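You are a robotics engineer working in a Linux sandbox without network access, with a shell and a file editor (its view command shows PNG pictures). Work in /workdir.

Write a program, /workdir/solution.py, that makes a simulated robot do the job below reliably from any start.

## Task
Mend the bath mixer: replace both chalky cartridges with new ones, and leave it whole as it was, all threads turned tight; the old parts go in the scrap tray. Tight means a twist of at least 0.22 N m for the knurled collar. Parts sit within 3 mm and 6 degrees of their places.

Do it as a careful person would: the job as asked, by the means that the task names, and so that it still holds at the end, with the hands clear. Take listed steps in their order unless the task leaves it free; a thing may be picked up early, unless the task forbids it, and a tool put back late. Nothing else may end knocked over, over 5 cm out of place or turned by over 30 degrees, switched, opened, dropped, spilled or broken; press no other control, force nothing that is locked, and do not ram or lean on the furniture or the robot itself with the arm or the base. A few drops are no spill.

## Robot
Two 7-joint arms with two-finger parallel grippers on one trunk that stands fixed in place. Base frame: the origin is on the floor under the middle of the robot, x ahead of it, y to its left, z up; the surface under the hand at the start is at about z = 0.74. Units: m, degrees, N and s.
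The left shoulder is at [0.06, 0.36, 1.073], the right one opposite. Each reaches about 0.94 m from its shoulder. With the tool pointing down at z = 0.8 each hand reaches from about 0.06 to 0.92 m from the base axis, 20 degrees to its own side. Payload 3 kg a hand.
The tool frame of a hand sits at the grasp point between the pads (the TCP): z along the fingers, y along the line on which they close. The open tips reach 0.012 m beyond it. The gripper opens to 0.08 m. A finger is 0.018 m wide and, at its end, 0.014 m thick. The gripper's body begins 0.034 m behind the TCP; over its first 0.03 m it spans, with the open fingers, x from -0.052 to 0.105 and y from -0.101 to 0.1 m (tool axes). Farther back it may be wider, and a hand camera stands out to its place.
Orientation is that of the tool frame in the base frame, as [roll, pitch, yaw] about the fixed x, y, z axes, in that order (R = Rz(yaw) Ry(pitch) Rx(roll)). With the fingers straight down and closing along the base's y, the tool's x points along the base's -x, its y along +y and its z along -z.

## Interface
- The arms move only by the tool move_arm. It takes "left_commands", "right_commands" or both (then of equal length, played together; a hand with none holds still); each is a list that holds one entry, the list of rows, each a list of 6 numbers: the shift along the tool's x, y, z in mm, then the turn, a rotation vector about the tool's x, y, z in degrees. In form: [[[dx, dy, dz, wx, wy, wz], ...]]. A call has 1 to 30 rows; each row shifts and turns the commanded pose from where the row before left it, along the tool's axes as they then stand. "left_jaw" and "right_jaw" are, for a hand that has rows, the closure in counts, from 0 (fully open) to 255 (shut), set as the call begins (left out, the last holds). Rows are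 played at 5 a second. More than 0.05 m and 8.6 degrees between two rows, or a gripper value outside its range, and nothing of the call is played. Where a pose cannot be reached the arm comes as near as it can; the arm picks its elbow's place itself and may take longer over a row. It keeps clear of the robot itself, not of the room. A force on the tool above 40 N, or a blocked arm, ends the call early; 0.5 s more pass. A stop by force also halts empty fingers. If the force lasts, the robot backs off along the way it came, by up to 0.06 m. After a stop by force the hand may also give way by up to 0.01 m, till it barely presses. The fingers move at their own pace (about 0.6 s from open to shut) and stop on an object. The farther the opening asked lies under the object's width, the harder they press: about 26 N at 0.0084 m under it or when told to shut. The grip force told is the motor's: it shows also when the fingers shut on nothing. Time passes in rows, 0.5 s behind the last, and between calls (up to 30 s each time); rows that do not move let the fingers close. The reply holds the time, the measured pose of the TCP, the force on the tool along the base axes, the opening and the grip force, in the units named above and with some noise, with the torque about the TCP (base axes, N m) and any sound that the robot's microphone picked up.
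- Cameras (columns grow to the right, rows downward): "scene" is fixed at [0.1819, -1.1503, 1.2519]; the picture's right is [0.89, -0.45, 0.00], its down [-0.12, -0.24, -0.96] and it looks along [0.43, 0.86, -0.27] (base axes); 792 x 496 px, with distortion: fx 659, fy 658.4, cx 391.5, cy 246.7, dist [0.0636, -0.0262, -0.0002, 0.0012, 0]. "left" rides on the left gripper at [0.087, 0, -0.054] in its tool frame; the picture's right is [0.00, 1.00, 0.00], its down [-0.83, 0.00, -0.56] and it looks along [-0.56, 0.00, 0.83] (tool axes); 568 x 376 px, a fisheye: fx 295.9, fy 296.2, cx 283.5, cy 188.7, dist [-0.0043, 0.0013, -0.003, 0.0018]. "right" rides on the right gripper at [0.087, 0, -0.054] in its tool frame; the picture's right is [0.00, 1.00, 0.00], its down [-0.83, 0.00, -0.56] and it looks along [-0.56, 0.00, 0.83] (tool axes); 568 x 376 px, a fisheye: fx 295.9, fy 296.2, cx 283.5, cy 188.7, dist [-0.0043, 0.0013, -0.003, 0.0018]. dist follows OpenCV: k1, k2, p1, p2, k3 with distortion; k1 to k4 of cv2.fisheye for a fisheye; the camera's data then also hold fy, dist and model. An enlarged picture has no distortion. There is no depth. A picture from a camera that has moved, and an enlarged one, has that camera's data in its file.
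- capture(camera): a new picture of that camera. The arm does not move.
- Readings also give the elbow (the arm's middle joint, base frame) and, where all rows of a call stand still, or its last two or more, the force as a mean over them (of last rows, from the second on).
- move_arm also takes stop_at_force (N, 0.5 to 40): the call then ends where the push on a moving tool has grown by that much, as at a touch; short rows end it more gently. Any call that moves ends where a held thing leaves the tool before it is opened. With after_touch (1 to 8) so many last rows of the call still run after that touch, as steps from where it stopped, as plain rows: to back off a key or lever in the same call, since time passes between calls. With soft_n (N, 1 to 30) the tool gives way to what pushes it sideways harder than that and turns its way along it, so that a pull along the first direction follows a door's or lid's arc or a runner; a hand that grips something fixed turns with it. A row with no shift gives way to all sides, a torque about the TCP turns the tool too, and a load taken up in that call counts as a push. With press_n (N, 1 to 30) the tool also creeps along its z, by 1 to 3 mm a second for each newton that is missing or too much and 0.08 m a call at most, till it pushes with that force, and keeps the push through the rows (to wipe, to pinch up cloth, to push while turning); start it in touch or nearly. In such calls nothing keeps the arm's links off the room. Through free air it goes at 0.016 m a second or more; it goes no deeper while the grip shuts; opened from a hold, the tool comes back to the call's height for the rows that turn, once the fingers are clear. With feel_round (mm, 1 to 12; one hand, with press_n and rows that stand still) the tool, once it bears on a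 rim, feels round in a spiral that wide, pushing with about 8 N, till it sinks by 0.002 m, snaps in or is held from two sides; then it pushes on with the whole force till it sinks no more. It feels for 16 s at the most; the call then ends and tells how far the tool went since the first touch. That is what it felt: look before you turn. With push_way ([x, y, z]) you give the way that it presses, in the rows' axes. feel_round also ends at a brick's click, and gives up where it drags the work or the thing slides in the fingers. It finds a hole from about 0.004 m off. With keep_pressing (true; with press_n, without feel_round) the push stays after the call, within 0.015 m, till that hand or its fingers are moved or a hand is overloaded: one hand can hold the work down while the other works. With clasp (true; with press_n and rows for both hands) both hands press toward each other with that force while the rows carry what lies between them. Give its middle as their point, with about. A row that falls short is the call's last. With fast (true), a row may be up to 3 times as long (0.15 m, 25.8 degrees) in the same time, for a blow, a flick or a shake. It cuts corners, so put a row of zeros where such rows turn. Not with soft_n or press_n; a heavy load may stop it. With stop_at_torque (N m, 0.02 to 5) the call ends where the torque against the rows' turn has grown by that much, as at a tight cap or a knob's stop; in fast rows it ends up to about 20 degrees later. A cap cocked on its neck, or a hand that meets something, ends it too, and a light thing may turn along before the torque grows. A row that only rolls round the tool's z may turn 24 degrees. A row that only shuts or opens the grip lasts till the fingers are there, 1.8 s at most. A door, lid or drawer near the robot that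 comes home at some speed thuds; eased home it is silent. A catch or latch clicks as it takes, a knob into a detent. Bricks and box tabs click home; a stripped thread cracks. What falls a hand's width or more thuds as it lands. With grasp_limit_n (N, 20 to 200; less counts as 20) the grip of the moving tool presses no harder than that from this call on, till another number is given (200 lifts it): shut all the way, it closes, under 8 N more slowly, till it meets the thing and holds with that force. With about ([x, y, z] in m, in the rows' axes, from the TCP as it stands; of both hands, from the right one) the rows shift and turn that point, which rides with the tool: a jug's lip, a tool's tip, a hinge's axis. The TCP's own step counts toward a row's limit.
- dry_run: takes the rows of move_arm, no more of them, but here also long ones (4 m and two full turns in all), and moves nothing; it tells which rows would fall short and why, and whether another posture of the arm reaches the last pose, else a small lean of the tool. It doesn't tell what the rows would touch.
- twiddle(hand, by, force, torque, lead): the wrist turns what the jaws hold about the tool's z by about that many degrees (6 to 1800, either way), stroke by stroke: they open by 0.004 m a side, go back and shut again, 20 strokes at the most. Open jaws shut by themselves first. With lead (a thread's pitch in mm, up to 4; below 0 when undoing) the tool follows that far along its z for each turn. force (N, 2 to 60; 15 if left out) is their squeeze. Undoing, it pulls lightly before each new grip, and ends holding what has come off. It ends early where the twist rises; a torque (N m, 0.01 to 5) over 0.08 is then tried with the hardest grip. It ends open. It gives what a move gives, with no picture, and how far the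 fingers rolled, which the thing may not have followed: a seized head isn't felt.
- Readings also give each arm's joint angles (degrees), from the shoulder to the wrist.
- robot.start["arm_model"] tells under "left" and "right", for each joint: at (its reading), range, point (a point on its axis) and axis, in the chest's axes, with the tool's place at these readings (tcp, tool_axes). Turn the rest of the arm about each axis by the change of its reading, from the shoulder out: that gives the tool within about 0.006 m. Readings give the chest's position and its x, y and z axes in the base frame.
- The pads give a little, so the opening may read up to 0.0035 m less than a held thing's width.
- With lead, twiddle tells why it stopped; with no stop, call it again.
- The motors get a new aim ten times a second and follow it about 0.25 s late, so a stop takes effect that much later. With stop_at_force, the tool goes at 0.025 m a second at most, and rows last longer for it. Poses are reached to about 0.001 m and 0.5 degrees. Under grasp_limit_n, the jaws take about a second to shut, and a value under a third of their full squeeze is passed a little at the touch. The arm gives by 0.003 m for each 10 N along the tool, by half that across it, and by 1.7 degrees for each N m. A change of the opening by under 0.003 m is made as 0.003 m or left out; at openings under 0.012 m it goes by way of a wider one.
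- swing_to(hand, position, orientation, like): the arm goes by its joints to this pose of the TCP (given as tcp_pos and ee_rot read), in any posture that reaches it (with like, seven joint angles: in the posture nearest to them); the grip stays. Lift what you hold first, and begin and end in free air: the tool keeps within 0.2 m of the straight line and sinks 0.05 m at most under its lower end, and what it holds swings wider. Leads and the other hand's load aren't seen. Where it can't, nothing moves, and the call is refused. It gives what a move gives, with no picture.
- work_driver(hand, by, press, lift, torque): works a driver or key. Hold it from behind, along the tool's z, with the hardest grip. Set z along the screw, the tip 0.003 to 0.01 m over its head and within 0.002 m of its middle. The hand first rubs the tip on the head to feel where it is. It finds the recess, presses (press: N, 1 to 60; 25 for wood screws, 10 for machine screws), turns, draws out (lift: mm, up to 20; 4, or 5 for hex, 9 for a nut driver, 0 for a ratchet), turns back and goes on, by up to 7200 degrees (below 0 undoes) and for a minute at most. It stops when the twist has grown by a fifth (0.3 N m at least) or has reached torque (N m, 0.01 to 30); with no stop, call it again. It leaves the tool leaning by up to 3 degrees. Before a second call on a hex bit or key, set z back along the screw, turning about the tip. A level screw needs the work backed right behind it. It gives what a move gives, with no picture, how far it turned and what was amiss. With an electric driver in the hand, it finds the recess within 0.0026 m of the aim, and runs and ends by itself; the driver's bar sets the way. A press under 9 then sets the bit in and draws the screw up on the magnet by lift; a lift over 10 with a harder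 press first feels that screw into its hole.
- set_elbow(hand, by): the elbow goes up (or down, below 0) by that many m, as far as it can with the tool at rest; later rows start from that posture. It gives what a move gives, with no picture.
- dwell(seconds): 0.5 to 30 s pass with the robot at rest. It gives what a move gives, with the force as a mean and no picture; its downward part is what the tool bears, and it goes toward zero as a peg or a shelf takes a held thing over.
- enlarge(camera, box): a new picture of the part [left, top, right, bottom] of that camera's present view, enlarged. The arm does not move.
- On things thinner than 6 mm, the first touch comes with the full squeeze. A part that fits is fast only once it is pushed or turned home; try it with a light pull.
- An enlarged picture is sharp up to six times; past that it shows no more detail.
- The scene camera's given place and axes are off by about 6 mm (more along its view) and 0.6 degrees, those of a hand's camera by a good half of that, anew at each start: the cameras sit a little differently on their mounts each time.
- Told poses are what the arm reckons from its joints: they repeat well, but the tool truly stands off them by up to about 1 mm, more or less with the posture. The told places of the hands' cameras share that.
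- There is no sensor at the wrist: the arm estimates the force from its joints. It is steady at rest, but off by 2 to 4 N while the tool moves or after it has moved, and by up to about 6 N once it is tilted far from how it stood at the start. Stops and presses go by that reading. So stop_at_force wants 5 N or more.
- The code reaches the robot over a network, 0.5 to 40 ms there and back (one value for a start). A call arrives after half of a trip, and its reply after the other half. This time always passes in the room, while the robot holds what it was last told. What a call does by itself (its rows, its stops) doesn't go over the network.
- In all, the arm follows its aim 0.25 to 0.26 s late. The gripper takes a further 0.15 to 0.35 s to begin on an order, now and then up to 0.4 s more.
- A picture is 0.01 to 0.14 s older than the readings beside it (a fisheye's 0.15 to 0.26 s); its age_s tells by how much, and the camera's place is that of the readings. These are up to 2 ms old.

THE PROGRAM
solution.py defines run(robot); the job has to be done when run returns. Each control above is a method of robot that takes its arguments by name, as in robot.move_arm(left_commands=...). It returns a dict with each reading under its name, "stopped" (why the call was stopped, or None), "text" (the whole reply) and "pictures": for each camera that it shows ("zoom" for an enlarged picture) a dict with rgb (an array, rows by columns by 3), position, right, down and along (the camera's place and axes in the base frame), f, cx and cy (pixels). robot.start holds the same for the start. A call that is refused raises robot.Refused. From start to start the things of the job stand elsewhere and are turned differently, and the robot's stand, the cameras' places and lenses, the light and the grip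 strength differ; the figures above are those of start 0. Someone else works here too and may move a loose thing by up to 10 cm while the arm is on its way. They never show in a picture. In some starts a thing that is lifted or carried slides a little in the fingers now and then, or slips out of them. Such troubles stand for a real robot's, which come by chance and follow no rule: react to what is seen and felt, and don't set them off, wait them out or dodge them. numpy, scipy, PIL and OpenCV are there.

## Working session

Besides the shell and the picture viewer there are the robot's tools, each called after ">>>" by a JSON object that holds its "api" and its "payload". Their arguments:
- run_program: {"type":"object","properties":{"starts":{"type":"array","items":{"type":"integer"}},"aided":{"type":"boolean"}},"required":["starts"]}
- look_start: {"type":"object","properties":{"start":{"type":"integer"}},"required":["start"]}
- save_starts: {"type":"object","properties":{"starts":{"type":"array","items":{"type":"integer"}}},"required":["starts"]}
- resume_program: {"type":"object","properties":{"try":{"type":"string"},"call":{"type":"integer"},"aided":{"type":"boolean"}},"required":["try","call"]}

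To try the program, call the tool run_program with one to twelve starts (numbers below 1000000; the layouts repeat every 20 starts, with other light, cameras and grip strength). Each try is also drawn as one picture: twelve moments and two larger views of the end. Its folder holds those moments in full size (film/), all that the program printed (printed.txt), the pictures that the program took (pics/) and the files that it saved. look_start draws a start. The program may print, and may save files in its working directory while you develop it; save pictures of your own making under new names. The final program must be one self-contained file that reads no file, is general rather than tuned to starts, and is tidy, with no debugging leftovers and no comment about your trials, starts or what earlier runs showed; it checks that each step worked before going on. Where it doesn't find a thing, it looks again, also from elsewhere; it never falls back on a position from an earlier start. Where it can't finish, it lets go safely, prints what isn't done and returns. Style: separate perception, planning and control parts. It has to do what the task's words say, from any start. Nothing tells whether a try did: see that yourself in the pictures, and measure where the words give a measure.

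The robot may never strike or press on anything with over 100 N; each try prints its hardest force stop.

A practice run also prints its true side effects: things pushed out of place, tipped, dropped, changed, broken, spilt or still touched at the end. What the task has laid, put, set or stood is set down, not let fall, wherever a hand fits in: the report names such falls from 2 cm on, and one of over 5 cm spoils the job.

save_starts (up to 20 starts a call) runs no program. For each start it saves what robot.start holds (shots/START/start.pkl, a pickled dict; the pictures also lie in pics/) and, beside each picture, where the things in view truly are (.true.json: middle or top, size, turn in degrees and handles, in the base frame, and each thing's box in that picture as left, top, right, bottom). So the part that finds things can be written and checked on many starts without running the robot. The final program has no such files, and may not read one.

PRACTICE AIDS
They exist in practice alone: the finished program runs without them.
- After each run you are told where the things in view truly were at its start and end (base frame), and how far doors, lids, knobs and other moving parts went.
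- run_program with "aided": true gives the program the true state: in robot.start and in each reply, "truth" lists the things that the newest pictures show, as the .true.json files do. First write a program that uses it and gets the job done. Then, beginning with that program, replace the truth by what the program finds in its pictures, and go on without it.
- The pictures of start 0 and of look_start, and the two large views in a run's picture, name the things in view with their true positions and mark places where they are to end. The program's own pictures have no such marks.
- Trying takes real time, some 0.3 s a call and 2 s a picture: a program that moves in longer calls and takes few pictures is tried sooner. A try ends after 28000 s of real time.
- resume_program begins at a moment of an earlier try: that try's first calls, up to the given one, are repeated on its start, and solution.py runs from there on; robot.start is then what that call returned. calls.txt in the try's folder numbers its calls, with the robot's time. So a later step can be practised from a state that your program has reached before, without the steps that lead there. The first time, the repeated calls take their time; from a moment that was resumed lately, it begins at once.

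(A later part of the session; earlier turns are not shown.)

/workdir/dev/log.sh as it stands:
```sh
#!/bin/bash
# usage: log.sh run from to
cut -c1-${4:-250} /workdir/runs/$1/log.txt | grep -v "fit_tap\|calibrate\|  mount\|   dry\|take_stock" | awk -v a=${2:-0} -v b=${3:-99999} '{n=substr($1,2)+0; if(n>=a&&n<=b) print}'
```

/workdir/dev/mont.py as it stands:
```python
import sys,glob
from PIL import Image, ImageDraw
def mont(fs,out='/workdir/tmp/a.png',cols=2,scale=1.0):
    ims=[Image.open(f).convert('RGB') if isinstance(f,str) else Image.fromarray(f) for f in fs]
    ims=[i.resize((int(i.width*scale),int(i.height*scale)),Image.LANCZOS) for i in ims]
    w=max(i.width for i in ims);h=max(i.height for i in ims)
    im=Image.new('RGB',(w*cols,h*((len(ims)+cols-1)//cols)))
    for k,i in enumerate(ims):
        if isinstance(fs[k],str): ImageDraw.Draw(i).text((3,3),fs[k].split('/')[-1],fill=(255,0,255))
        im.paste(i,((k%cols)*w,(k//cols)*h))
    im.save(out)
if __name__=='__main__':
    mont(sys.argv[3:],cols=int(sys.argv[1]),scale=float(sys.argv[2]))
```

```bash
cd /workdir; for d in runs/038_*; do echo "== $d"; grep "PRINT\|hand_over\|lay_down\|\] drag\|STOP\|DROP" $d/log.txt | grep -v twiddle | cut -c1-150; done
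```

```text
== runs/038_start60
[166 t362] DROP hot collar [0.6199 0.0865 0.779 ]
[168 t365] PRINT Trying again, as the hot collar slipped out.
[399 t816] PRINT Trying again, as the fingers missed the cold collar.
[405 t822] PRINT Trying again, as the cold collar has moved.
[691 t1506] PRINT The mixer is mended.
== runs/038_start61
[163 t359] DROP hot collar [0.5116 0.2915 0.7767]
[165 t363] PRINT Trying again, as the hot collar slipped out.
[210 t563] DROP cold collar [ 0.6798 -0.0051  0.8638]
[212 t567] PRINT Trying again, as the cold collar slipped out.
[237 t640] DROP cold collar [ 0.528  -0.0866  0.7802]
[239 t643] PRINT Trying again, as the cold collar slipped out.
[257 t671] DROP old cold cartridge [ 0.5936 -0.1497  0.7815]
[259 t674] PRINT Trying again, as the old cold cartridge slipped out.
[277 t704] hand_over ['right', 'old cold cartridge', 'left']
[355 t825] DROP old cold cartridge [ 0.4851 -0.038   0.7865]
[357 t828] PRINT Trying again, as the old cold cartridge slipped out.
[379 t891] hand_over ['left', 'old cold cartridge', 'right']
[403 t891] lay_down ['left', 'old cold cartridge']
[407 t904]    move_arm left {'stop_at_force': 6} p [0.4461, 0.0719, 0.7601] [-179.9, 0.1, 179.8] F [-0.4, 0.5, -2.1] T [-0.1, -0.01, -0.1] w 0.0184 g 
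[412 t909] PRINT Trying again, as the old cold cartridge is not where it was put.
[432 t956] hand_over ['left', 'old cold cartridge', 'right']
[593 t1192] DROP new cartridge [0.506  0.0922 0.777 ]
[595 t1195] PRINT Trying again, as the new cartridge slipped out.
[896 t1911] DROP cold handle [ 0.6084 -0.0288  0.8268]
[898 t1914] PRINT Trying again, as the cold handle slipped out.
[980 t2058] PRINT The mixer is mended.
== runs/038_start62
[110 t167] DROP cold handle [ 0.7672 -0.0574  0.8755]
[112 t170] PRINT Trying again, as the cold handle slipped out.
[164 t297] DROP hot handle [0.5403 0.2001 0.7523]
[166 t300] PRINT Trying again, as the left hand met something.
[217 t487]    move_arm left {} p [0.552, 0.0651, 0.8007] [-179.9, 0.0, -163.7] F [-1.4, -1.3, -0.9] T [0.21, -0.1, 0.04] w 0.0278 g 0.1 STOP ['stopped
[217 t487] DROP hot collar [0.5512 0.0646 0.7788]
[219 t490] PRINT Trying again, as the hot collar slipped out.
[260 t669] DROP cold collar [ 0.7177 -0.0584  0.8202]
[262 t672] PRINT Trying again, as the cold collar slipped out.
[279 t709] DROP old cold cartridge [ 0.5684 -0.1723  0.7778]
[281 t712] PRINT Trying again, as the old cold cartridge slipped out.
[300 t746] hand_over ['right', 'old cold cartridge', 'left']
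[375 t874] DROP old hot cartridge [ 0.7367 -0.0174  0.8225]
[377 t877] PRINT Trying again, as the old hot cartridge slipped out.
[401 t942] lay_down ['left', 'old hot cartridge']
[404 t943] DROP old hot cartridge [0.6471 0.0266 0.7951]
[406 t946] PRINT Trying again, as the old hot cartridge slipped out.
[429 t996] hand_over ['right', 'old hot cartridge', 'left']
[543 t1164] DROP new cartridge [0.7808 0.0952 0.7996]
[547 t1171] PRINT Trying again, as the left hand fell short.
[622 t1284] hand_over ['right', 'cold collar', 'left']
[627 t1290] DROP cold collar [ 0.4927 -0.037   0.8345]
[629 t1294] PRINT Trying again, as the cold collar slipped out.
[698 t1434] PRINT Trying again, as the cold collar is not where it was put.
[924 t2022] PRINT Trying again, as the right hand fell short.
[942 t2056] PRINT Trying again, as the right hand fell short.
[945 t2057] PRINT Trying again, as the right hand fell short.
[948 t2059] PRINT Trying again, as the right hand fell short.
[951 t2061] PRINT Trying again, as the right hand fell short.
[954 t2063] PRINT Trying again, as the right hand fell short.
[978 t2090] PRINT Trying again, as the cold handle is not where it was put.
[1064 t2244] PRINT The mixer is mended.
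== runs/038_start64
[101 t177] DROP cold handle [ 0.6065 -0.049   0.7785]
[103 t181] PRINT Trying again, as the cold handle slipped out.
[334 t783] DROP new cartridge [0.5093 0.0181 0.7778]
[336 t786] PRINT Trying again, as the new cartridge slipped out.
[466 t957] DROP cold collar [ 0.6418 -0.038   0.7848]
[468 t961] PRINT Trying again, as the cold collar slipped out.
[574 t1261]    move_arm left {} p [0.5789, 0.2852, 0.7983] [-180.0, -0.2, 179.9] F [0.3, 1.9, -1.0] T [-0.01, 0.09, -0.08] w 0.0286 g 0.0 STOP ['stopp
[574 t1261] PRINT Trying again, as the hot collar slipped out.
[594 t1289] DROP hot collar [0.7187 0.1548 0.8787]
[596 t1292] PRINT Trying again, as the hot collar slipped out.
[716 t1573] DROP hot handle [0.5256 0.2105 0.7781]
[718 t1576] PRINT Trying again, as the hot handle slipped out.
[742 t1627] PRINT Trying again, as the fingers missed the hot handle.
[753 t1647] PRINT Trying again, as the fingers missed the hot handle.
[763 t1667] PRINT Trying again, as the fingers missed the hot handle.
[773 t1685] lay_down ['left', 'hot handle']
[778 t1698]    move_arm left {'stop_at_force': 6} p [0.4835, 0.2184, 0.7607] [179.7, -30.1, 173.4] F [1.1, 1.5, 0.5] T [0.0, -0.16, 0.05] w 0.0302 g 3
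[798 t1726]    move_arm left {} p [0.5626, 0.1981, 0.8032] [-173.5, -33.5, 152.9] F [0.1, 1.9, -3.4] T [0.08, 0.06, -0.04] w 0.0 g 17.0 STOP ['stopped
[798 t1726] DROP hot handle [0.5487 0.202  0.7873]
[800 t1729] PRINT Trying again, as the hot handle slipped out.
[930 t1950] PRINT The mixer is mended.
== runs/038_start65
[93 t134] DROP cold handle [ 0.6664 -0.126   0.8355]
[95 t137] PRINT Trying again, as the cold handle slipped out.
[124 t207] DROP hot handle [0.7303 0.0455 0.8768]
[126 t211] PRINT Trying again, as the hot handle slipped out.
[283 t734] DROP old cold cartridge [ 0.6949 -0.1631  0.7893]
[285 t737] PRINT Trying again, as the old cold cartridge slipped out.
[373 t1056] DROP old hot cartridge [0.5743 0.0205 0.7823]
[375 t1060] PRINT Trying again, as the old hot cartridge slipped out.
[438 t1160]    move_arm left {} p [0.7867, 0.2568, 0.8196] [179.9, 0.1, 179.9] F [-0.9, 1.3, -0.2] T [0.02, 0.1, 0.01] w 0.0 g 25.3 STOP ['stopped in 
[438 t1160] DROP new cartridge [0.7867 0.2564 0.778 ]
[440 t1163] PRINT Trying again, as the new cartridge slipped out.
[556 t1317] PRINT Trying again, as the cold collar has gone.
[663 t1586]    move_arm left {} p [0.5918, 0.1105, 0.7977] [-180.0, 0.5, -179.8] F [-0.8, 0.8, 0.0] T [-0.08, -0.03, -0.11] w 0.0108 g 0.0 STOP ['stop
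[663 t1586] PRINT Trying again, as the hot collar slipped out.
[691 t1638]    move_arm left {} p [0.6395, 0.0884, 0.7974] [-179.7, -0.1, 179.6] F [-2.5, 0.4, 0.1] T [0.01, -0.09, -0.04] w 0.0 g 23.7 STOP ['stopped
[691 t1638] PRINT Trying again, as the hot collar slipped out.
[711 t1663] DROP hot collar [0.6775 0.0786 0.8211]
[713 t1666] PRINT Trying again, as the hot collar slipped out.
[857 t1973] drag ['cold handle']
[906 t2093] DROP cold handle [ 0.6682 -0.1172  0.8371]
[908 t2096] PRINT Trying again, as the cold handle slipped out.
[943 t2244] PRINT Trying again, as no hand finds a way to move the cold handle.
[994 t2476] PRINT Trying again, as no hand finds a way to move the cold handle.
[1041 t2723] PRINT Trying again, as no hand finds a way to move the cold handle.
[1109 t3076] PRINT Trying again, as no hand finds a way to move the cold handle.
[1147 t3219] PRINT Trying again, as no hand finds a way to move the cold handle.
[1189 t3385] PRINT Trying again, as no hand finds a way to move the cold handle.
[1242 t3604] PRINT Trying again, as no hand finds a way to move the cold handle.
[1257 t3680] PRINT Trying again, as no hand finds a way to move the cold handle.
[1257 t3680] PRINT Taking stock, as the cold handle did not get to its place.
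[1331 t4052] PRINT Trying again, as the old cold cartridge has gone.
[1402 t4165] PRINT The mixer is mended.
== runs/038_start68
[166 t356] DROP hot collar [0.553  0.0727 0.8084]
[168 t359] PRINT Trying again, as the hot collar slipped out.
[241 t605] DROP old cold cartridge [ 0.6524 -0.2832  0.7817]
[243 t608] PRINT Trying again, as the old cold cartridge slipped out.
[414 t862] DROP cold collar [ 0.6561 -0.0651  0.8777]
[416 t865] PRINT Trying again, as the cold collar slipped out.
[453 t943] hand_over ['right', 'cold collar', 'left']
[546 t1080]    move_arm right {} p [0.5348, -0.0618, 0.7979] [179.6, 0.1, -179.9] F [0.0, 1.0, 1.8] T [-0.32, 0.01, 0.1] w 0.0071 g 0.0 STOP ['stopped
[546 t1080] PRINT Trying again, as the cold collar slipped out.
[565 t1108] hand_over ['right', 'cold collar', 'left']
[628 t1203] DROP cold collar [ 0.6132 -0.0839  0.812 ]
[630 t1207] PRINT Trying again, as the cold collar slipped out.
[643 t1224] PRINT Trying again, as the cold collar has gone.
[666 t1256] hand_over ['right', 'cold collar', 'left']
[680 t1283] PRINT Taking stock, as the cold collar did not get to its place.
[993 t2018] PRINT The mixer is mended.
```

```bash
cd /workdir && dev/log.sh 038_start62 900 985 260 | grep -v recognise; grep "^\[9[0-9][0-9] .* dry" runs/038_start62/log.txt | cut -c1-200 | head
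```

```text
[912 t2000] release ['left', 'hot handle', 'hot tap']
[916 t2005]   fit257 check_on_tap hot handle sup 0.66 [0.7811 0.0954 0.8467] tilt 0.1 yaw 0 moved [ 0.3 -0.1 -0.1] err [1.2 0.4 1.2] 0.9s
[916 t2005] plan ['cold handle']
[919 t2012]    -> right [ 0.4739 -0.1053  0.7605] yaw 194 lean 50 0.02 0.055 None
[919 t2012] pick ['cold handle']
[923 t2021]    lost [] strays [array([0.3173, 0.0231]), array([0.3299, 0.2145])] leaflet True
[924 t2022]    move_arm right {'right_jaw': 77} p [0.4743, -0.1056, 0.9406] [179.7, -49.5, 14.5] F [-2.4, -0.4, -0.6] T [0.13, -0.29, 0.01] w 0.0557 g 0.1  ['right hand out of reach, approached as far as the arm can: row 1 (row 1: joint 6 at its end (1 is at t
[924 t2022] PRINT Trying again, as the right hand fell short.
[924 t2022] plan ['cold handle']
[928 t2031]    -> right [ 0.4739 -0.1053  0.7605] yaw 14 lean 30 0.02 0.055 None
[928 t2031] pick ['cold handle']
[931 t2038]    lost [] strays [array([0.3173, 0.0231]), array([0.3299, 0.2145])] leaflet True
[933 t2040]   fit258 check cold handle sup 0.72 [ 0.4899 -0.0996  0.7517] tilt 62.3 yaw -101 moved [-1.2  1.3  0.6] err [-0.3 -0.2  1.3] 1.1s
[935 t2046]    move_arm right {'stop_at_force': 9} p [0.4734, -0.1033, 0.76] [-180.0, 30.0, -166.3] F [-3.2, -2.0, -0.9] T [0.17, -0.68, 0.01] w 0.0557 g 0.0  []
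[939 t2051]   fit259 check_grip cold handle sup 0.41 [ 0.4881 -0.0993  0.7743] tilt 60.1 yaw -101 moved [-2.1  0.5  2.3] err [-0.7 -0.1  2.6] 0.7s
[939 t2051]   fit260 check_grip cold handle sup 0.74 [ 0.4884 -0.0991  0.7717] tilt 55.2 yaw -105 moved [-0.7  0.9  1.5] err [0.4 0.3 1.1] 1.2s
[942 t2056]    move_arm right {} p [0.4733, -0.1486, 0.7986] [178.8, 15.4, -171.9] F [-2.1, -1.0, -0.6] T [0.13, -0.27, 0.0] w 0.0323 g 41.8  ['right hand out of reach, approached as far as the arm can: row 4 (row 4: joint 3 at its end (1 is at the shoulder); 
[942 t2056] PRINT Trying again, as the right hand fell short.
[943 t2056]   fit261 check_grip cold handle sup 0.74 [ 0.4861 -0.1454  0.7854] tilt 40.7 yaw -118 moved [-0.8  0.9 -0.1] err [-0.4  0.3  0.9] 0.6s
[945 t2057]    move_arm right {} p [0.4732, -0.1484, 0.7985] [178.8, 15.4, -171.9] F [-2.3, -0.9, -0.7] T [0.12, -0.28, 0.0] w 0.0323 g 42.1  ['right hand out of reach, approached as far as the arm can: row 1 (row 1: joint 3 at its end (1 is at the shoulder); 
[945 t2057] PRINT Trying again, as the right hand fell short.
[946 t2057]   fit262 check_grip cold handle sup 0.74 [ 0.4861 -0.1453  0.7853] tilt 40.8 yaw -118 moved [-0.   0.9 -0. ] err [-0.4 -0.6  0.8] 0.6s
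[948 t2059]    move_arm right {} p [0.4724, -0.1493, 0.7984] [179.2, 15.2, -171.7] F [0.6, -0.9, -0.7] T [0.12, -0.03, -0.16] w 0.0323 g 42.3  ['right hand out of reach, approached as far as the arm can: row 1 (row 1: joint 3 at its end (1 is at the shoulder);
[948 t2059] PRINT Trying again, as the right hand fell short.
[949 t2059]   fit263 check_grip cold handle sup 0.74 [ 0.4854 -0.1463  0.7855] tilt 40.5 yaw -118 moved [-0.   0.9  0.3] err [-0.1 -0.5  1. ] 0.6s
[951 t2061]    move_arm right {} p [0.4708, -0.1533, 0.7995] [179.2, 14.2, -174.4] F [-0.4, -1.7, -2.1] T [0.23, -0.22, -0.1] w 0.0323 g 42.0  ['right hand out of reach, approached as far as the arm can: row 1 (row 1: joint 3 at its end (1 is at the shoulder);
[951 t2061] PRINT Trying again, as the right hand fell short.
[952 t2061]   fit264 check_grip cold handle sup 0.72 [ 0.4838 -0.1509  0.7859] tilt 39.5 yaw -121 moved [ 0.1  0.9 -0.4] err [0.4 0.4 0.7] 0.6s
[954 t2063]    move_arm right {} p [0.4708, -0.1555, 0.7992] [179.2, 14.2, -174.4] F [0.4, -2.5, -3.0] T [0.31, -0.14, 0.0] w 0.0322 g 42.1  ['right hand out of reach, approached as far as the arm can: row 1 (row 1: joint 3 at its end (1 is at the shoulder); s
[954 t2063] PRINT Trying again, as the right hand fell short.
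[955 t2063]   fit265 check_grip cold handle sup 0.73 [ 0.4835 -0.153   0.7861] tilt 39.5 yaw -121 moved [-0.4  0.9  0.5] err [0.1 0.3 1.9] 0.6s
[959 t2067]   fit266 check_grip cold handle sup 0.69 [ 0.4426 -0.1778  0.7814] tilt 15.2 yaw -103 moved [-0.8  0.8 -0.4] err [-0.2  0.   1.4] 0.6s
[960 t2067]    lost [] strays [array([0.3173, 0.0231]), array([0.3299, 0.2145]), array([ 0.3223, -0.1492])] leaflet True
[960 t2067] stand ['right', 'cold handle']
[967 t2076]   fit267 check_grip cold handle sup 0.42 [ 0.4416 -0.1813  0.7426] tilt 16.4 yaw -104 moved [-2.9 -1.9  2.9] err [ 1.2  0.1 -0.6] 0.5s
[967 t2076]   fit268 check_grip cold handle sup 0.72 [ 0.4415 -0.1805  0.7451] tilt 20.1 yaw -104 moved [-4.5 -1.9  4.7] err [0.4 0.1 1.6] 1.0s
[974 t2084]   fit269 check_grip cold handle sup 0.72 [ 0.4447 -0.1763  0.7441] tilt 14.6 yaw -104 moved [-0.3 -0.   0.1] err [0.2 0.6 1.1] 0.6s
[974 t2084] release ['right', 'cold handle']
[978 t2090]   fit270 check cold handle sup 0.30 [ 0.4535 -0.1719  0.7433] tilt 15.8 yaw -103 moved [8.7 4.4 0.1] err [3.5 2.  2.2] 1.1s
[978 t2090] PRINT Trying again, as the cold handle is not where it was put.
[978 t2090] find_again ['cold handle']
[985 t2097]    lost ['cold handle'] strays [array([ 0.3063, -0.1653]), array([ 0.4287, -0.1711]), array([ 0.4504, -0.1815])] leaflet True
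```

```bash
cd /workdir && dev/log.sh 038_start65 830 1400 200 | awk '!/recognise/ || /sup 0.[5-9]/' | cut -c1-170 | head -150
```

```text
[831 t1930]   fit304 check_grip hot handle sup 0.65 [0.7314 0.0462 0.8698] tilt 0.6 yaw 0 moved [-0.3 -0.3  0. ] err [ 1.3 -0.7  0.3] 0.3s
[850 t1952] release ['left', 'hot handle', 'hot tap']
[854 t1957]   fit307 check_on_tap hot handle sup 0.65 [0.7312 0.0454 0.8472] tilt 0.4 yaw 0 moved [ 0.2 -0.1 -0. ] err [1.1 0.4 1.7] 0.8s
[854 t1957] plan ['cold handle']
[857 t1973]    -> right [ 0.6174 -0.0974  0.7847] yaw 45 lean 0 None 0.08 [-0.045  0.     0.   ]
[857 t1973] drag ['cold handle']
[860 t1980]    lost [] strays [array([0.8593, 0.1084]), array([ 0.3055, -0.2398]), array([0.271 , 0.1201])] leaflet True
[862 t1982]   fit308 check cold handle sup 0.69 [ 0.6511 -0.1305  0.74  ] tilt 0.1 yaw 12 moved [0.5 0.1 0. ] err [ 0.1 -0.5 -0.5] 1.0s
[864 t1987]    move_arm right {'stop_at_force': 9} p [0.617, -0.098, 0.7895] [179.9, 0.2, -134.8] F [0.1, 0.9, 2.0] T [-0.18, -0.03, 0.14] w 0.0801 g 0.0  []
[870 t1996] find_again ['cold handle']
[876 t2002]   fit309 recognise scrap tray sup 0.59 [ 0.6649 -0.2673  0.7396] tilt 0.5 yaw 90 moved [15.3 -9.  -0.4] err [1.9 1.8 0.1] 1.0s
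[879 t2002]   fit314 recognise cold handle sup 0.54 [ 0.6058 -0.1306  0.7399] tilt 0.1 yaw 17 moved [-9.2 -0.4 -0.1] err [-0.2 -0.6 -0.6] 0.9s
[879 t2002]    lost ['cold handle'] strays [array([0.8593, 0.1084]), array([ 0.3055, -0.2398]), array([0.271 , 0.1201]), array([ 0.6124, -0.1303])] leaflet True
[884 t2026]   fit316 recognise scrap tray sup 0.63 [ 0.6603 -0.2642  0.7405] tilt 0.2 yaw -0 moved [24.4  2.1  0.5] err [-2.7  4.9  1. ] 0.3s
[887 t2026]   fit321 recognise cold handle sup 0.60 [ 0.6056 -0.1307  0.7406] tilt 0.1 yaw 16 moved [-3.5  0.   0.6] err [-0.4 -0.7  0.1] 0.8s
[890 t2026]    lost [] strays [array([0.8593, 0.1084]), array([ 0.3055, -0.2398]), array([0.271 , 0.1201])] leaflet True
[890 t2026] plan ['cold handle']
[891 t2026]    -> right [ 0.6056 -0.1307  0.76  ] yaw 61 lean 0 0.02 0.055 None
[891 t2026] pick ['cold handle']
[895 t2077]    lost [] strays [array([0.8593, 0.1084]), array([ 0.3055, -0.2398]), array([0.2988, 0.1304])] leaflet True
[897 t2079]   fit333 check cold handle sup 0.68 [ 0.6055 -0.13    0.7401] tilt 0.1 yaw 12 moved [-0.1  0.7  0.1] err [-0.5 -0.  -0.4] 1.1s
[899 t2085]    move_arm right {'stop_at_force': 9} p [0.6052, -0.1304, 0.7594] [180.0, 0.1, -122.9] F [1.3, -0.3, 2.9] T [-0.07, 0.12, 0.11] w 0.0561 g 0.0  []
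[903 t2089]   fit334 check_grip cold handle sup 0.64 [ 0.6056 -0.1292  0.7615] tilt 0.3 yaw 12 moved [0.6 0.8 0.8] err [ 0.5 -0.1  1. ] 0.6s
[904 t2089] fit_on ['right', 'cold handle', 'cold tap']
[906 t2093] DROP cold handle [ 0.6682 -0.1172  0.8371]
[907 t2094]    move_arm right {'right_jaw': 139} p [0.6785, -0.1154, 0.879] [179.8, -0.1, -129.8] F [-0.6, -1.1, 0.7] T [0.02, -0.02, -0.06] w 0.0363 g 0.1  ['heard: thud
[908 t2096] PRINT Trying again, as the cold handle slipped out.
[908 t2096] find_again ['cold handle']
[914 t2100]   fit335 recognise scrap tray sup 0.83 [ 0.6625 -0.2698  0.7397] tilt 0.5 yaw 90 moved [-1.6 -6.2 -0.3] err [-0.6 -0.9  0.2] 0.9s
[919 t2100]   fit348 recognise cold handle sup 0.56 [ 0.6527 -0.1595  0.7401] tilt 0.1 yaw -2 moved [-5.  -3.7  0.1] err [-0.3 -0.6 -0.4] 0.9s
[919 t2100]    lost ['cold handle'] strays [array([0.8593, 0.1084]), array([ 0.3055, -0.2398]), array([0.2988, 0.1304]), array([ 0.6559, -0.1548])] leaflet True
[924 t2164]   fit353 recognise scrap tray sup 0.71 [ 0.662 -0.27   0.74 ] tilt 0.2 yaw 90 moved [  5.9 -10.2  -0. ] err [-0.9 -1.1  0.5] 0.6s
[928 t2164]    lost ['cold handle'] strays [array([0.8593, 0.1084]), array([ 0.3055, -0.2398]), array([0.2988, 0.1304])] leaflet True
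[934 t2223]    lost ['cold handle'] strays [array([0.8593, 0.1084]), array([ 0.3055, -0.2398]), array([0.2988, 0.1304])] leaflet True
[940 t2244]   fit374 recognise old hot cartridge sup 0.52 [ 0.6512 -0.1503  0.8003] tilt 157.8 yaw 76 moved [ 0.8 -0.2  0.3] err  0.5s
[941 t2244]   fit378 recognise old cold cartridge sup 0.51 [ 0.65   -0.1506  0.8002] tilt 158.8 yaw 94 moved [-1.5 -0.2  2.2] err  0.6s
[943 t2244]   fit383 recognise cold handle sup 0.55 [ 0.6529 -0.1597  0.7394] tilt 0.2 yaw -2 moved [ -3.8 -17.8  -0.6] err [-0.2 -0.7 -1.1] 0.8s
[943 t2244]    lost [] strays [array([0.8593, 0.1084]), array([ 0.3055, -0.2398]), array([0.2988, 0.1304])] leaflet True
[943 t2244] plan ['cold handle']
[943 t2244] PRINT Trying again, as no hand finds a way to move the cold handle.
[943 t2244] find_again ['cold handle']
[949 t2313]    lost ['cold handle'] strays [array([0.8593, 0.1084]), array([ 0.3055, -0.2398]), array([0.2988, 0.1304])] leaflet True
[954 t2330]    lost ['cold handle'] strays [array([0.8593, 0.1084]), array([ 0.3025, -0.1071])] leaflet True
[959 t2347]    lost ['cold handle'] strays [array([0.8593, 0.1084]), array([ 0.3025, -0.1071])] leaflet True
[965 t2366]    lost ['cold handle'] strays [array([0.8593, 0.1084])] leaflet True
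[971 t2387]   fit399 recognise scrap tray sup 0.93 [ 0.6623 -0.2695  0.7398] tilt 0.2 yaw 90 moved [ 0.5 -3.9 -0.2] err [-0.6 -0.5  0.3] 0.6s
[974 t2387]   fit406 recognise cold handle sup 0.59 [ 0.653  -0.1587  0.74  ] tilt 0.2 yaw -3 moved [-3.6 18.7 -0. ] err [-0.1  0.2 -0.5] 0.6s
[976 t2387]    lost ['cold handle'] strays [array([0.8593, 0.1084]), array([ 0.6554, -0.1807])] leaflet True
[983 t2448]    lost ['cold handle'] strays [array([0.8593, 0.1084])] leaflet True
[991 t2476]   fit428 recognise old hot cartridge sup 0.51 [ 0.6509 -0.1716  0.783 ] tilt 132.1 yaw -94 moved [20.2  8.4 -4.3] err [-0.3 11.   4.6] 8.8s
[991 t2476]   fit429 recognise old hot cartridge sup 0.52 [ 0.6509 -0.1711  0.7825] tilt 132.4 yaw -94 moved [ 0.1  0.6 -0.6] err  0.4s
[994 t2476]   fit436 recognise cold handle sup 0.64 [ 0.6527 -0.1592  0.7401] tilt 0.0 yaw -3 moved [-4.2 17.2  0.1] err [-0.3 -0.2 -0.4] 0.7s
[994 t2476]    lost [] strays [array([0.8593, 0.1084]), array([0.3103, 0.0536])] leaflet True
[994 t2476] plan ['cold handle']
[994 t2476] PRINT Trying again, as no hand finds a way to move the cold handle.
[994 t2476] find_again ['cold handle']
[1000 t2532]    lost ['cold handle'] strays [array([0.8593, 0.1084]), array([0.3103, 0.0536])] leaflet True
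[1005 t2550]    lost ['cold handle'] strays [array([0.8593, 0.1084]), array([0.3103, 0.0536])] leaflet True
[1012 t2567]    lost ['cold handle'] strays [array([0.8593, 0.1084]), array([0.3103, 0.0536])] leaflet True
[1019 t2594]    lost ['cold handle'] strays [array([0.8593, 0.1084]), array([0.3103, 0.0536])] leaflet True
[1027 t2623]   fit465 recognise old hot cartridge sup 0.53 [ 0.651  -0.1717  0.7839] tilt 135.0 yaw -94 moved [20.1  8.8 -3.5] err [-0.3  9.8  4.3] 9.0s
[1030 t2623]   fit475 recognise cold handle sup 0.57 [ 0.6527 -0.159   0.7393] tilt 0.1 yaw -2 moved [-3.4 16.2 -0.7] err [-0.3  0.  -1.2] 0.8s
[1032 t2623]    lost ['cold handle'] strays [array([0.8593, 0.1084]), array([ 0.6551, -0.1801]), array([0.3117, 0.0691])] leaflet True
[1038 t2723]   fit489 recognise old hot cartridge sup 0.53 [ 0.6522 -0.1492  0.7986] tilt 155.8 yaw 74 moved [ 2.1 -0.4  0.4] err  0.6s
[1039 t2723]   fit493 recognise old cold cartridge sup 0.50 [ 0.6507 -0.149   0.7997] tilt 156.3 yaw 109 moved [ 0.9 -1.3 -0.3] err  10.0s
[1040 t2723]   fit495 recognise cold handle sup 0.51 [ 0.6526 -0.16    0.7397] tilt 0.1 yaw -2 moved [ -4.2 -17.2  -0.3] err [-0.4 -1.  -0.8] 0.8s
[1041 t2723]    lost [] strays [array([0.8593, 0.1084]), array([0.3117, 0.0691])] leaflet True
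[1041 t2723] plan ['cold handle']
[1041 t2723] PRINT Trying again, as no hand finds a way to move the cold handle.
[1041 t2723] find_again ['cold handle']
[1047 t2793]    lost ['cold handle'] strays [array([0.8593, 0.1084]), array([0.3117, 0.0691])] leaflet True
[1052 t2811]    lost ['cold handle'] strays [array([0.8593, 0.1084]), array([0.3117, 0.0691])] leaflet True
[1058 t2831]    lost ['cold handle'] strays [array([0.8593, 0.1084]), array([0.3117, 0.0691])] leaflet True
[1065 t2851]    lost ['cold handle'] strays [array([0.8593, 0.1084]), array([0.3117, 0.0691])] leaflet True
[1072 t2881]    lost ['cold handle'] strays [array([0.8593, 0.1084]), array([0.3117, 0.0691])] leaflet True
[1080 t2909]   fit535 recognise old hot cartridge sup 0.51 [ 0.6513 -0.1715  0.7832] tilt 133.7 yaw -95 moved [20.9  8.6 -4.2] err [-0.4 10.6  4.1] 8.0s
[1080 t2909]   fit536 recognise old hot cartridge sup 0.51 [ 0.6515 -0.1706  0.7823] tilt 134.0 yaw -82 moved [ 0.1  0.8 -0.9] err [-0.4 11.4  3.1] 0.4s
[1085 t2909]    lost ['cold handle'] strays [array([0.8593, 0.1084]), array([ 0.6551, -0.1811]), array([0.3104, 0.0627])] leaflet True
[1091 t2987]   fit555 recognise old hot cartridge sup 0.50 [ 0.6521 -0.1499  0.7994] tilt 158.0 yaw 77 moved [ -5.4 -22.   -0.7] err  9.4s
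[1091 t2987]   fit556 recognise old hot cartridge sup 0.56 [ 0.6521 -0.1499  0.7993] tilt 156.8 yaw 92 moved [ 1.  -0.1 -0.1] err  0.5s
[1093 t2987]   fit561 recognise cold handle sup 0.52 [ 0.6529 -0.1598  0.7394] tilt 0.1 yaw -2 moved [ -2.5 -17.7  -0.6] err [-0.2 -0.8 -1.1] 0.8s
[1094 t2987]    lost ['cold handle'] strays [array([0.8593, 0.1084]), array([0.3104, 0.0627]), array([ 0.6549, -0.1404])] leaflet True
[1100 t3053]    lost ['cold handle'] strays [array([0.8593, 0.1084]), array([0.3104, 0.0627]), array([ 0.6549, -0.1404])] leaflet True
[1106 t3076]   fit572 recognise scrap tray sup 0.93 [ 0.6622 -0.2696  0.74  ] tilt 0.2 yaw 90 moved [ 0.7 -4.   0. ] err [-0.8 -0.6  0.5] 0.6s
[1109 t3076]   fit580 recognise cold handle sup 0.62 [ 0.6529 -0.1588  0.7399] tilt 0.2 yaw -3 moved [-3.3 18.4 -0.1] err [-0.2  0.2 -0.6] 0.7s
[1109 t3076]    lost [] strays [array([0.8593, 0.1084]), array([0.3104, 0.0627]), array([ 0.6549, -0.1404])] leaflet True
[1109 t3076] plan ['cold handle']
[1109 t3076] PRINT Trying again, as no hand finds a way to move the cold handle.
[1109 t3076] find_again ['cold handle']
[1115 t3108]    lost ['cold handle'] strays [array([0.8593, 0.1084]), array([0.3104, 0.0627])] leaflet True
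[1121 t3126]    lost ['cold handle'] strays [array([0.8593, 0.1084]), array([0.3104, 0.0627])] leaflet True
[1127 t3155]   fit592 recognise cold handle sup 0.55 [ 0.6528 -0.1592  0.7395] tilt 0.0 yaw -3 moved [16.3 -3.2 -0.5] err [-0.2 -0.2 -1. ] 0.6s
[1127 t3155]   fit593 recognise cold handle sup 0.51 [ 0.6552 -0.158   0.7748] tilt 175.4 yaw -95 moved [18.8 -2.   1.8] err [3.5 1.2 1.3] 4.7s
[1129 t3155]    lost ['cold handle'] strays [array([0.3104, 0.0627])] leaflet True
[1136 t3191]    lost ['cold handle'] strays [array([0.3104, 0.0627])] leaflet True
[1147 t3219]   fit626 recognise cold handle sup 0.63 [ 0.6527 -0.1592  0.74  ] tilt 0.1 yaw -3 moved [-4.1 17.6 -0. ] err [-0.3 -0.2 -0.5] 0.8s
[1147 t3219]    lost [] strays [array([0.3101, 0.053 ])] leaflet True
[1147 t3219] plan ['cold handle']
[1147 t3219] PRINT Trying again, as no hand finds a way to move the cold handle.
[1147 t3219] find_again ['cold handle']
[1153 t3275]    lost ['cold handle'] strays [array([0.3101, 0.053 ])] leaflet True
[1158 t3292]    lost ['cold handle'] strays [array([0.3101, 0.053 ])] leaflet True
[1164 t3311]    lost ['cold handle'] strays [array([0.3101, 0.053 ])] leaflet True
[1171 t3331]    lost ['cold handle'] strays [array([0.3101, 0.053 ])] leaflet True
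[1178 t3359]    lost ['cold handle'] strays [array([0.3101, 0.053 ])] leaflet True
[1186 t3385]   fit659 recognise old hot cartridge sup 0.54 [ 0.6511 -0.1719  0.7843] tilt 135.2 yaw -94 moved [20.8  7.9 -3.1] err [-0.3  9.6  4.6] 8.2s
[1186 t3385]   fit660 recognise old hot cartridge sup 0.55 [ 0.6513 -0.1708  0.7831] tilt 135.8 yaw -94 moved [ 0.1  1.1 -1.2] err [-0.3 10.5  3.2] 0.4s
[1189 t3385]   fit669 recognise cold handle sup 0.60 [ 0.6528 -0.1592  0.7397] tilt 0.0 yaw -3 moved [-3.8 16.9 -0.3] err [-0.2 -0.2 -0.8] 0.7s
[1189 t3385]    lost [] strays [array([0.311 , 0.0645])] leaflet True
[1189 t3385] plan ['cold handle']
[1189 t3385] PRINT Trying again, as no hand finds a way to move the cold handle.
[1189 t3385] find_again ['cold handle']
[1195 t3451]    lost ['cold handle'] strays [array([0.311 , 0.0645])] leaflet True
[1200 t3467]    lost ['cold handle'] strays [array([ 0.3026, -0.1057])] leaflet True
[1206 t3484]    lost ['cold handle'] strays [array([ 0.3026, -0.1057])] leaflet True
[1213 t3512]    lost ['cold handle'] strays [array([ 0.3026, -0.1057])] leaflet True
[1219 t3539]    lost ['cold handle'] strays [array([ 0.3026, -0.1057])] leaflet True
[1225 t3558]    lost ['cold handle'] strays [array([ 0.3026, -0.1057])] leaflet True
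[1231 t3581]    lost ['cold handle'] strays [array([ 0.3026, -0.1057])] leaflet True
[1239 t3604]   fit710 recognise old hot cartridge sup 0.54 [ 0.6509 -0.1715  0.7838] tilt 134.9 yaw -94 moved [20.5  7.7 -3.5] err [-0.3 10.1  4.2] 9.1s
[1239 t3604]   fit711 recognise old hot cartridge sup 0.53 [ 0.651  -0.1706  0.7829] tilt 135.7 yaw -81 moved [ 0.1  1.  -0.9] err [-0.2 10.7  3. ] 0.4s
[1242 t3604]   fit718 recognise cold handle sup 0.62 [ 0.6527 -0.159   0.7397] tilt 0.1 yaw -3 moved [-3.6 16.  -0.3] err [-0.3 -0.  -0.8] 0.8s
[1242 t3604]    lost [] strays [array([ 0.3026, -0.1057]), array([0.3105, 0.0667])] leaflet True
[1242 t3604] plan ['cold handle']
[1242 t3604] PRINT Trying again, as no hand finds a way to move the cold handle.
[1242 t3604] find_again ['cold handle']
[1248 t3662]    lost ['cold handle'] strays [array([ 0.3026, -0.1057]), array([0.3105, 0.0667])] leaflet True
[1253 t3680]   fit722 recognise scrap tray sup 0.92 [ 0.6618 -0.2702  0.7392] tilt 0.2 yaw 90 moved [ 2.2  2.8 -0.8] err [-1.2 -1.2 -0.3] 0.7s
[1255 t3680]   fit730 recognise old hot cartridge sup 0.51 [ 0.6488 -0.1737  0.7846] tilt 129.9 yaw -121 moved [ 2.7  0.6 -1.7] err [2.4 8.9 7. ] 0.2s
[1257 t3680]   fit735 recognise cold handle sup 0.62 [ 0.6525 -0.1586  0.7401] tilt 0.2 yaw -3 moved [-2.8 21.2  0.1] err [-0.5  0.4 -0.4] 0.7s
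[1257 t3680]    lost [] strays [array([ 0.3026, -0.1057]), array([0.3105, 0.0667])] leaflet True
[1257 t3680] plan ['cold handle']
[1257 t3680] PRINT Trying again, as no hand finds a way to move the cold handle.
[1257 t3680] PRINT Taking stock, as the cold handle did not get to its place.
[1257 t3680] find_again ['cold handle']
[1263 t3724]    lost ['cold handle'] strays [array([ 0.3026, -0.1057]), array([0.3105, 0.0667])] leaflet True
[1268 t3743]    lost ['cold handle'] strays [array([ 0.3026, -0.1057]), array([0.3105, 0.0667])] leaflet True
[1273 t3764]    lost ['cold handle'] strays [array([ 0.3026, -0.1057]), array([0.3105, 0.0667])] leaflet True
[1280 t3773]    lost ['cold handle'] strays [array([ 0.3026, -0.1057]), array([0.3105, 0.0667])] leaflet True
[1286 t3807]    lost ['cold handle'] strays [array([ 0.3026, -0.1064])] leaflet True
[1291 t3825]   fit754 recognise cold handle sup 0.50 [ 0.6548 -0.1503  0.7727] tilt 176.3 yaw 177 moved [-22.8  21.9  -0.3] err [ 2.8  9.  -0.7] 4.8s
[1292 t3825]    lost ['cold handle'] strays [array([ 0.3026, -0.1064])] leaflet True
[1299 t3854]    lost ['cold handle'] strays [array([ 0.3026, -0.1064])] leaflet True
[1307 t3882]   fit774 recognise old hot cartridge sup 0.56 [ 0.6512 -0.1716  0.7837] tilt 135.2 yaw -94 moved [20.3  8.9 -3.6] err [-0.2  9.9  4. ] 9.3s
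[1307 t3882]   fit775 recognise old hot cartridge sup 0.56 [ 0.6513 -0.1709  0.783 ] tilt 135.7 yaw -106 moved [ 0.1  0.7 -0.7] err [-0.1 10.4  3.1] 0.4s
[1312 t3882]    lost ['cold handle'] strays [array([ 0.3026, -0.1064]), array([ 0.6567, -0.1811]), array([0.312 , 0.0634])] leaflet True
[1318 t3969]   fit795 recognise old hot cartridge sup 0.59 [ 0.6518 -0.1492  0.799 ] tilt 155.8 yaw 93 moved [22.1 -2.2 -1.1] err  9.4s
[1318 t3969]   fit796 recognise old hot cartridge sup 0.59 [ 0.6505 -0.149   0.7996] tilt 155.6 yaw 108 moved [-0.2  0.2  0.6] err  0.5s
[1319 t3969]   fit801 recognise old hot cartridge sup 0.51 [ 0.6519 -0.149   0.7996] tilt 157.2 yaw 74 moved [ 2.2 -0.1 -0.3] err  0.5s
[1321 t3969]   fit806 recognise cold handle sup 0.54 [ 0.6526 -0.1598  0.7398] tilt 0.1 yaw -3 moved [ -3.7 -17.3  -0.2] err [-0.4 -0.8 -0.7] 0.8s
```

```bash
cd /workdir && dev/log.sh 038_start65 1318 1370 200 | cut -c1-170 | head -50; python3 dev/mont.py 3 1.0 runs/038_start65/fit{348,374,428,436,592,795}.jpg
```

```text
[1318 t3969]   fit792 recognise old hot cartridge sup 0.28 [ 0.653  -0.1624  0.7397] tilt 0.4 yaw 0 moved [22.6 -2.9 -0.3] err  0.4s
[1318 t3969]   fit793 recognise old hot cartridge sup 0.31 [ 0.6511 -0.1986  0.7606] tilt 102.7 yaw -94 moved [22.8 -8.2  0.9] err [ 0.4 -8.5 -3.4] 4.8s
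[1318 t3969]   fit794 recognise old hot cartridge sup 0.31 [ 0.6511 -0.1984  0.761 ] tilt 103.0 yaw -59 moved [0.  0.2 0.4] err [ 0.4 -8.3 -3.2] 0.6s
[1318 t3969]   fit795 recognise old hot cartridge sup 0.59 [ 0.6518 -0.1492  0.799 ] tilt 155.8 yaw 93 moved [22.1 -2.2 -1.1] err  9.4s
[1318 t3969]   fit796 recognise old hot cartridge sup 0.59 [ 0.6505 -0.149   0.7996] tilt 155.6 yaw 108 moved [-0.2  0.2  0.6] err  0.5s
[1319 t3969]   fit797 recognise old hot cartridge sup 0.26 [ 0.6532 -0.1623  0.7397] tilt 0.3 yaw 0 moved [ -2.5 -21.9  -0.3] err  0.4s
[1319 t3969]   fit798 recognise old hot cartridge sup 0.32 [ 0.6867 -0.1605  0.7504] tilt 81.0 yaw 180 moved [ -0.5 -20.    0.8] err [ 2.1 -1.4 -1.6] 5.1s
[1319 t3969]   fit799 recognise old hot cartridge sup 0.33 [ 0.6868 -0.1598  0.7503] tilt 81.4 yaw 134 moved [ 0.   0.7 -0.1] err [ 2.2 -1.2 -1.9] 0.6s
[1319 t3969]   fit800 recognise old hot cartridge sup 0.45 [ 0.6508 -0.149   0.8   ] tilt 157.4 yaw 69 moved [ -9.2 -20.5  -0.1] err  9.7s
[1319 t3969]   fit801 recognise old hot cartridge sup 0.51 [ 0.6519 -0.149   0.7996] tilt 157.2 yaw 74 moved [ 2.2 -0.1 -0.3] err  0.5s
[1320 t3969]   fit802 recognise old cold cartridge sup 0.25 [ 0.6515 -0.1561  0.741 ] tilt 0.2 yaw 0 moved [-1.9  3.5  1. ] err  0.4s
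[1320 t3969]   fit803 recognise old cold cartridge sup 0.30 [ 0.6866 -0.1611  0.7495] tilt 81.2 yaw 180 moved [ 1.5 -1.3 -0.1] err [ 2.  -1.8 -2.6] 4.8s
[1320 t3969]   fit804 recognise old cold cartridge sup 0.47 [ 0.6505 -0.1489  0.8001] tilt 156.4 yaw 109 moved [ 1.2 -1.1 -0. ] err  9.4s
[1320 t3969]   fit805 recognise old cold cartridge sup 0.46 [ 0.6505 -0.149   0.7999] tilt 156.3 yaw 115 moved [ 1.   0.3 -0.2] err  0.6s
[1321 t3969]   fit806 recognise cold handle sup 0.54 [ 0.6526 -0.1598  0.7398] tilt 0.1 yaw -3 moved [ -3.7 -17.3  -0.2] err [-0.4 -0.8 -0.7] 0.8s
[1321 t3969]   fit807 recognise cold handle sup 0.39 [ 0.6544 -0.1628  0.7727] tilt 176.2 yaw -179 moved [ -1.9 -20.3  -0.3] err [ 1.2 -4.9 -0.8] 6.1s
[1321 t3969]   fit808 recognise cold handle sup 0.43 [ 0.648  -0.158   0.7744] tilt 158.5 yaw 85 moved [ -4.  -20.3   0.6] err [-0.9 -3.4  2.1] 5.6s
[1321 t3969]   fit809 recognise cold handle sup 0.43 [ 0.648  -0.1579  0.7745] tilt 158.5 yaw 85 moved [-0.   0.   0.1] err [-0.9 -3.4  2.1] 0.6s
[1322 t3969]   fit810 recognise cold handle sup 0.14 [ 0.6655 -0.1338  0.7397] tilt 0.3 yaw 39 moved [-11.2 -23.3  -0.3] err  0.8s
[1322 t3969]   fit811 recognise cold handle sup 0.19 [ 0.6735 -0.1316  0.7513] tilt 62.1 yaw -104 moved [-17.5 -24.1   0.3] err  5.6s
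[1322 t3969]   fit812 recognise cold handle sup 0.24 [ 0.7087 -0.0984  0.77  ] tilt 113.2 yaw -70 moved [16.7 12.2 -0.1] err  5.3s
[1322 t3969]    lost [] strays [array([ 0.3026, -0.1064]), array([0.312 , 0.0634])] leaflet True
[1322 t3969] plan ['old cold cartridge']
[1323 t3969]    -> right [ 0.6477 -0.1593  0.7895] yaw -1 lean 0 0.012 0.043 None
[1323 t3969] pick ['old cold cartridge']
[1327 t4048]    lost [] strays [array([ 0.3026, -0.1064]), array([0.312 , 0.0634])] leaflet True
[1328 t4048]   fit813 check scrap tray sup 0.70 [ 0.6631 -0.2707  0.7381] tilt 0.1 yaw 90 moved [ 1.3 -0.6 -1.9] err [ 0.1 -1.7 -1.4] 0.7s
[1329 t4048]   fit814 check cold handle sup 0.63 [ 0.6527 -0.1595  0.7394] tilt 0.0 yaw -3 moved [ 0.1  0.3 -0.6] err [-0.3 -0.5 -1.1] 1.1s
[1331 t4052]   fit815 check old cold cartridge sup 0.32 [ 0.6365 -0.1595  0.7998] tilt 159.6 yaw -178 moved [-7.1  2.2 -0.9] err  1.1s
[1331 t4052]   fit816 check old cold cartridge sup 0.31 [ 0.6365 -0.1595  0.7996] tilt 160.1 yaw 177 moved [-0.2  1.  -0.1] err  0.7s
[1331 t4052] PRINT Trying again, as the old cold cartridge has gone.
[1331 t4052] find_again ['old cold cartridge']
[1337 t4059]   fit817 recognise old cold cartridge sup 0.13 [ 0.7333 -0.1466  0.741 ] tilt 0.3 yaw 0 moved [13.9 11.6  1. ] err  0.5s
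[1337 t4059]   fit818 recognise old cold cartridge sup 0.16 [ 0.7302 -0.1106  0.7535] tilt 87.3 yaw -95 moved [ 8.4 15.7 -0. ] err  4.7s
[1337 t4059]   fit819 recognise old cold cartridge sup 0.13 [ 0.7373 -0.1157  0.7674] tilt 111.2 yaw 53 moved [ 0.7 18.4  0.1] err  9.5s
[1338 t4059]   fit820 recognise old cold cartridge sup 0.72 [ 0.6611 -0.2943  0.7449] tilt 0.0 yaw -0 moved [-0.2  3.1  0.9] err [ 0.1 -0.2  0.9] 0.5s
[1338 t4059]    lost [] strays [array([ 0.3026, -0.1064]), array([0.312 , 0.0634])] leaflet True
[1338 t4059] plan ['cold handle']
[1339 t4059]    -> right [ 0.6527 -0.1595  0.76  ] yaw 42 lean 0 0.02 0.055 None
[1339 t4059] pick ['cold handle']
[1342 t4078]    lost [] strays [array([ 0.3026, -0.1064]), array([0.312 , 0.0634])] leaflet True
[1343 t4078]   fit821 check scrap tray sup 0.80 [ 0.6623 -0.2701  0.7399] tilt 0.3 yaw 90 moved [-0.8  0.6 -0.1] err [-0.8 -1.1  0.4] 0.4s
[1345 t4081]   fit822 check cold handle sup 0.67 [ 0.6528 -0.1594  0.7407] tilt 0.2 yaw -3 moved [0.1 0.1 0.7] err [-0.3 -0.5  0.2] 1.1s
[1347 t4087]    move_arm right {'stop_at_force': 9} p [0.6523, -0.1594, 0.7601] [179.8, -0.2, -137.8] F [0.1, 1.0, 2.7] T [-0.14, 0.05, 0.09] w 0.0561 g 0.1  []
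[1350 t4090]   fit823 check_grip cold handle sup 0.70 [ 0.6531 -0.1592  0.761 ] tilt 0.3 yaw -3 moved [0.2 0.1 0.5] err [ 1.  -0.2  0.5] 0.5s
[1351 t4090] fit_on ['right', 'cold handle', 'cold tap']
[1355 t4096]   fit824 check_grip cold handle sup 0.68 [ 0.7301 -0.1053  0.8793] tilt 0.3 yaw 0 moved [ 0.  -0.1  0. ] err [ 1.1 -0.3  0.8] 0.4s
[1357 t4098]   fit826 check_grip cold handle sup 0.68 [ 0.7304 -0.1053  0.8706] tilt 0.3 yaw 0 moved [-0.1  0.   0.1] err [ 0.4 -0.4  1.1] 0.4s
```

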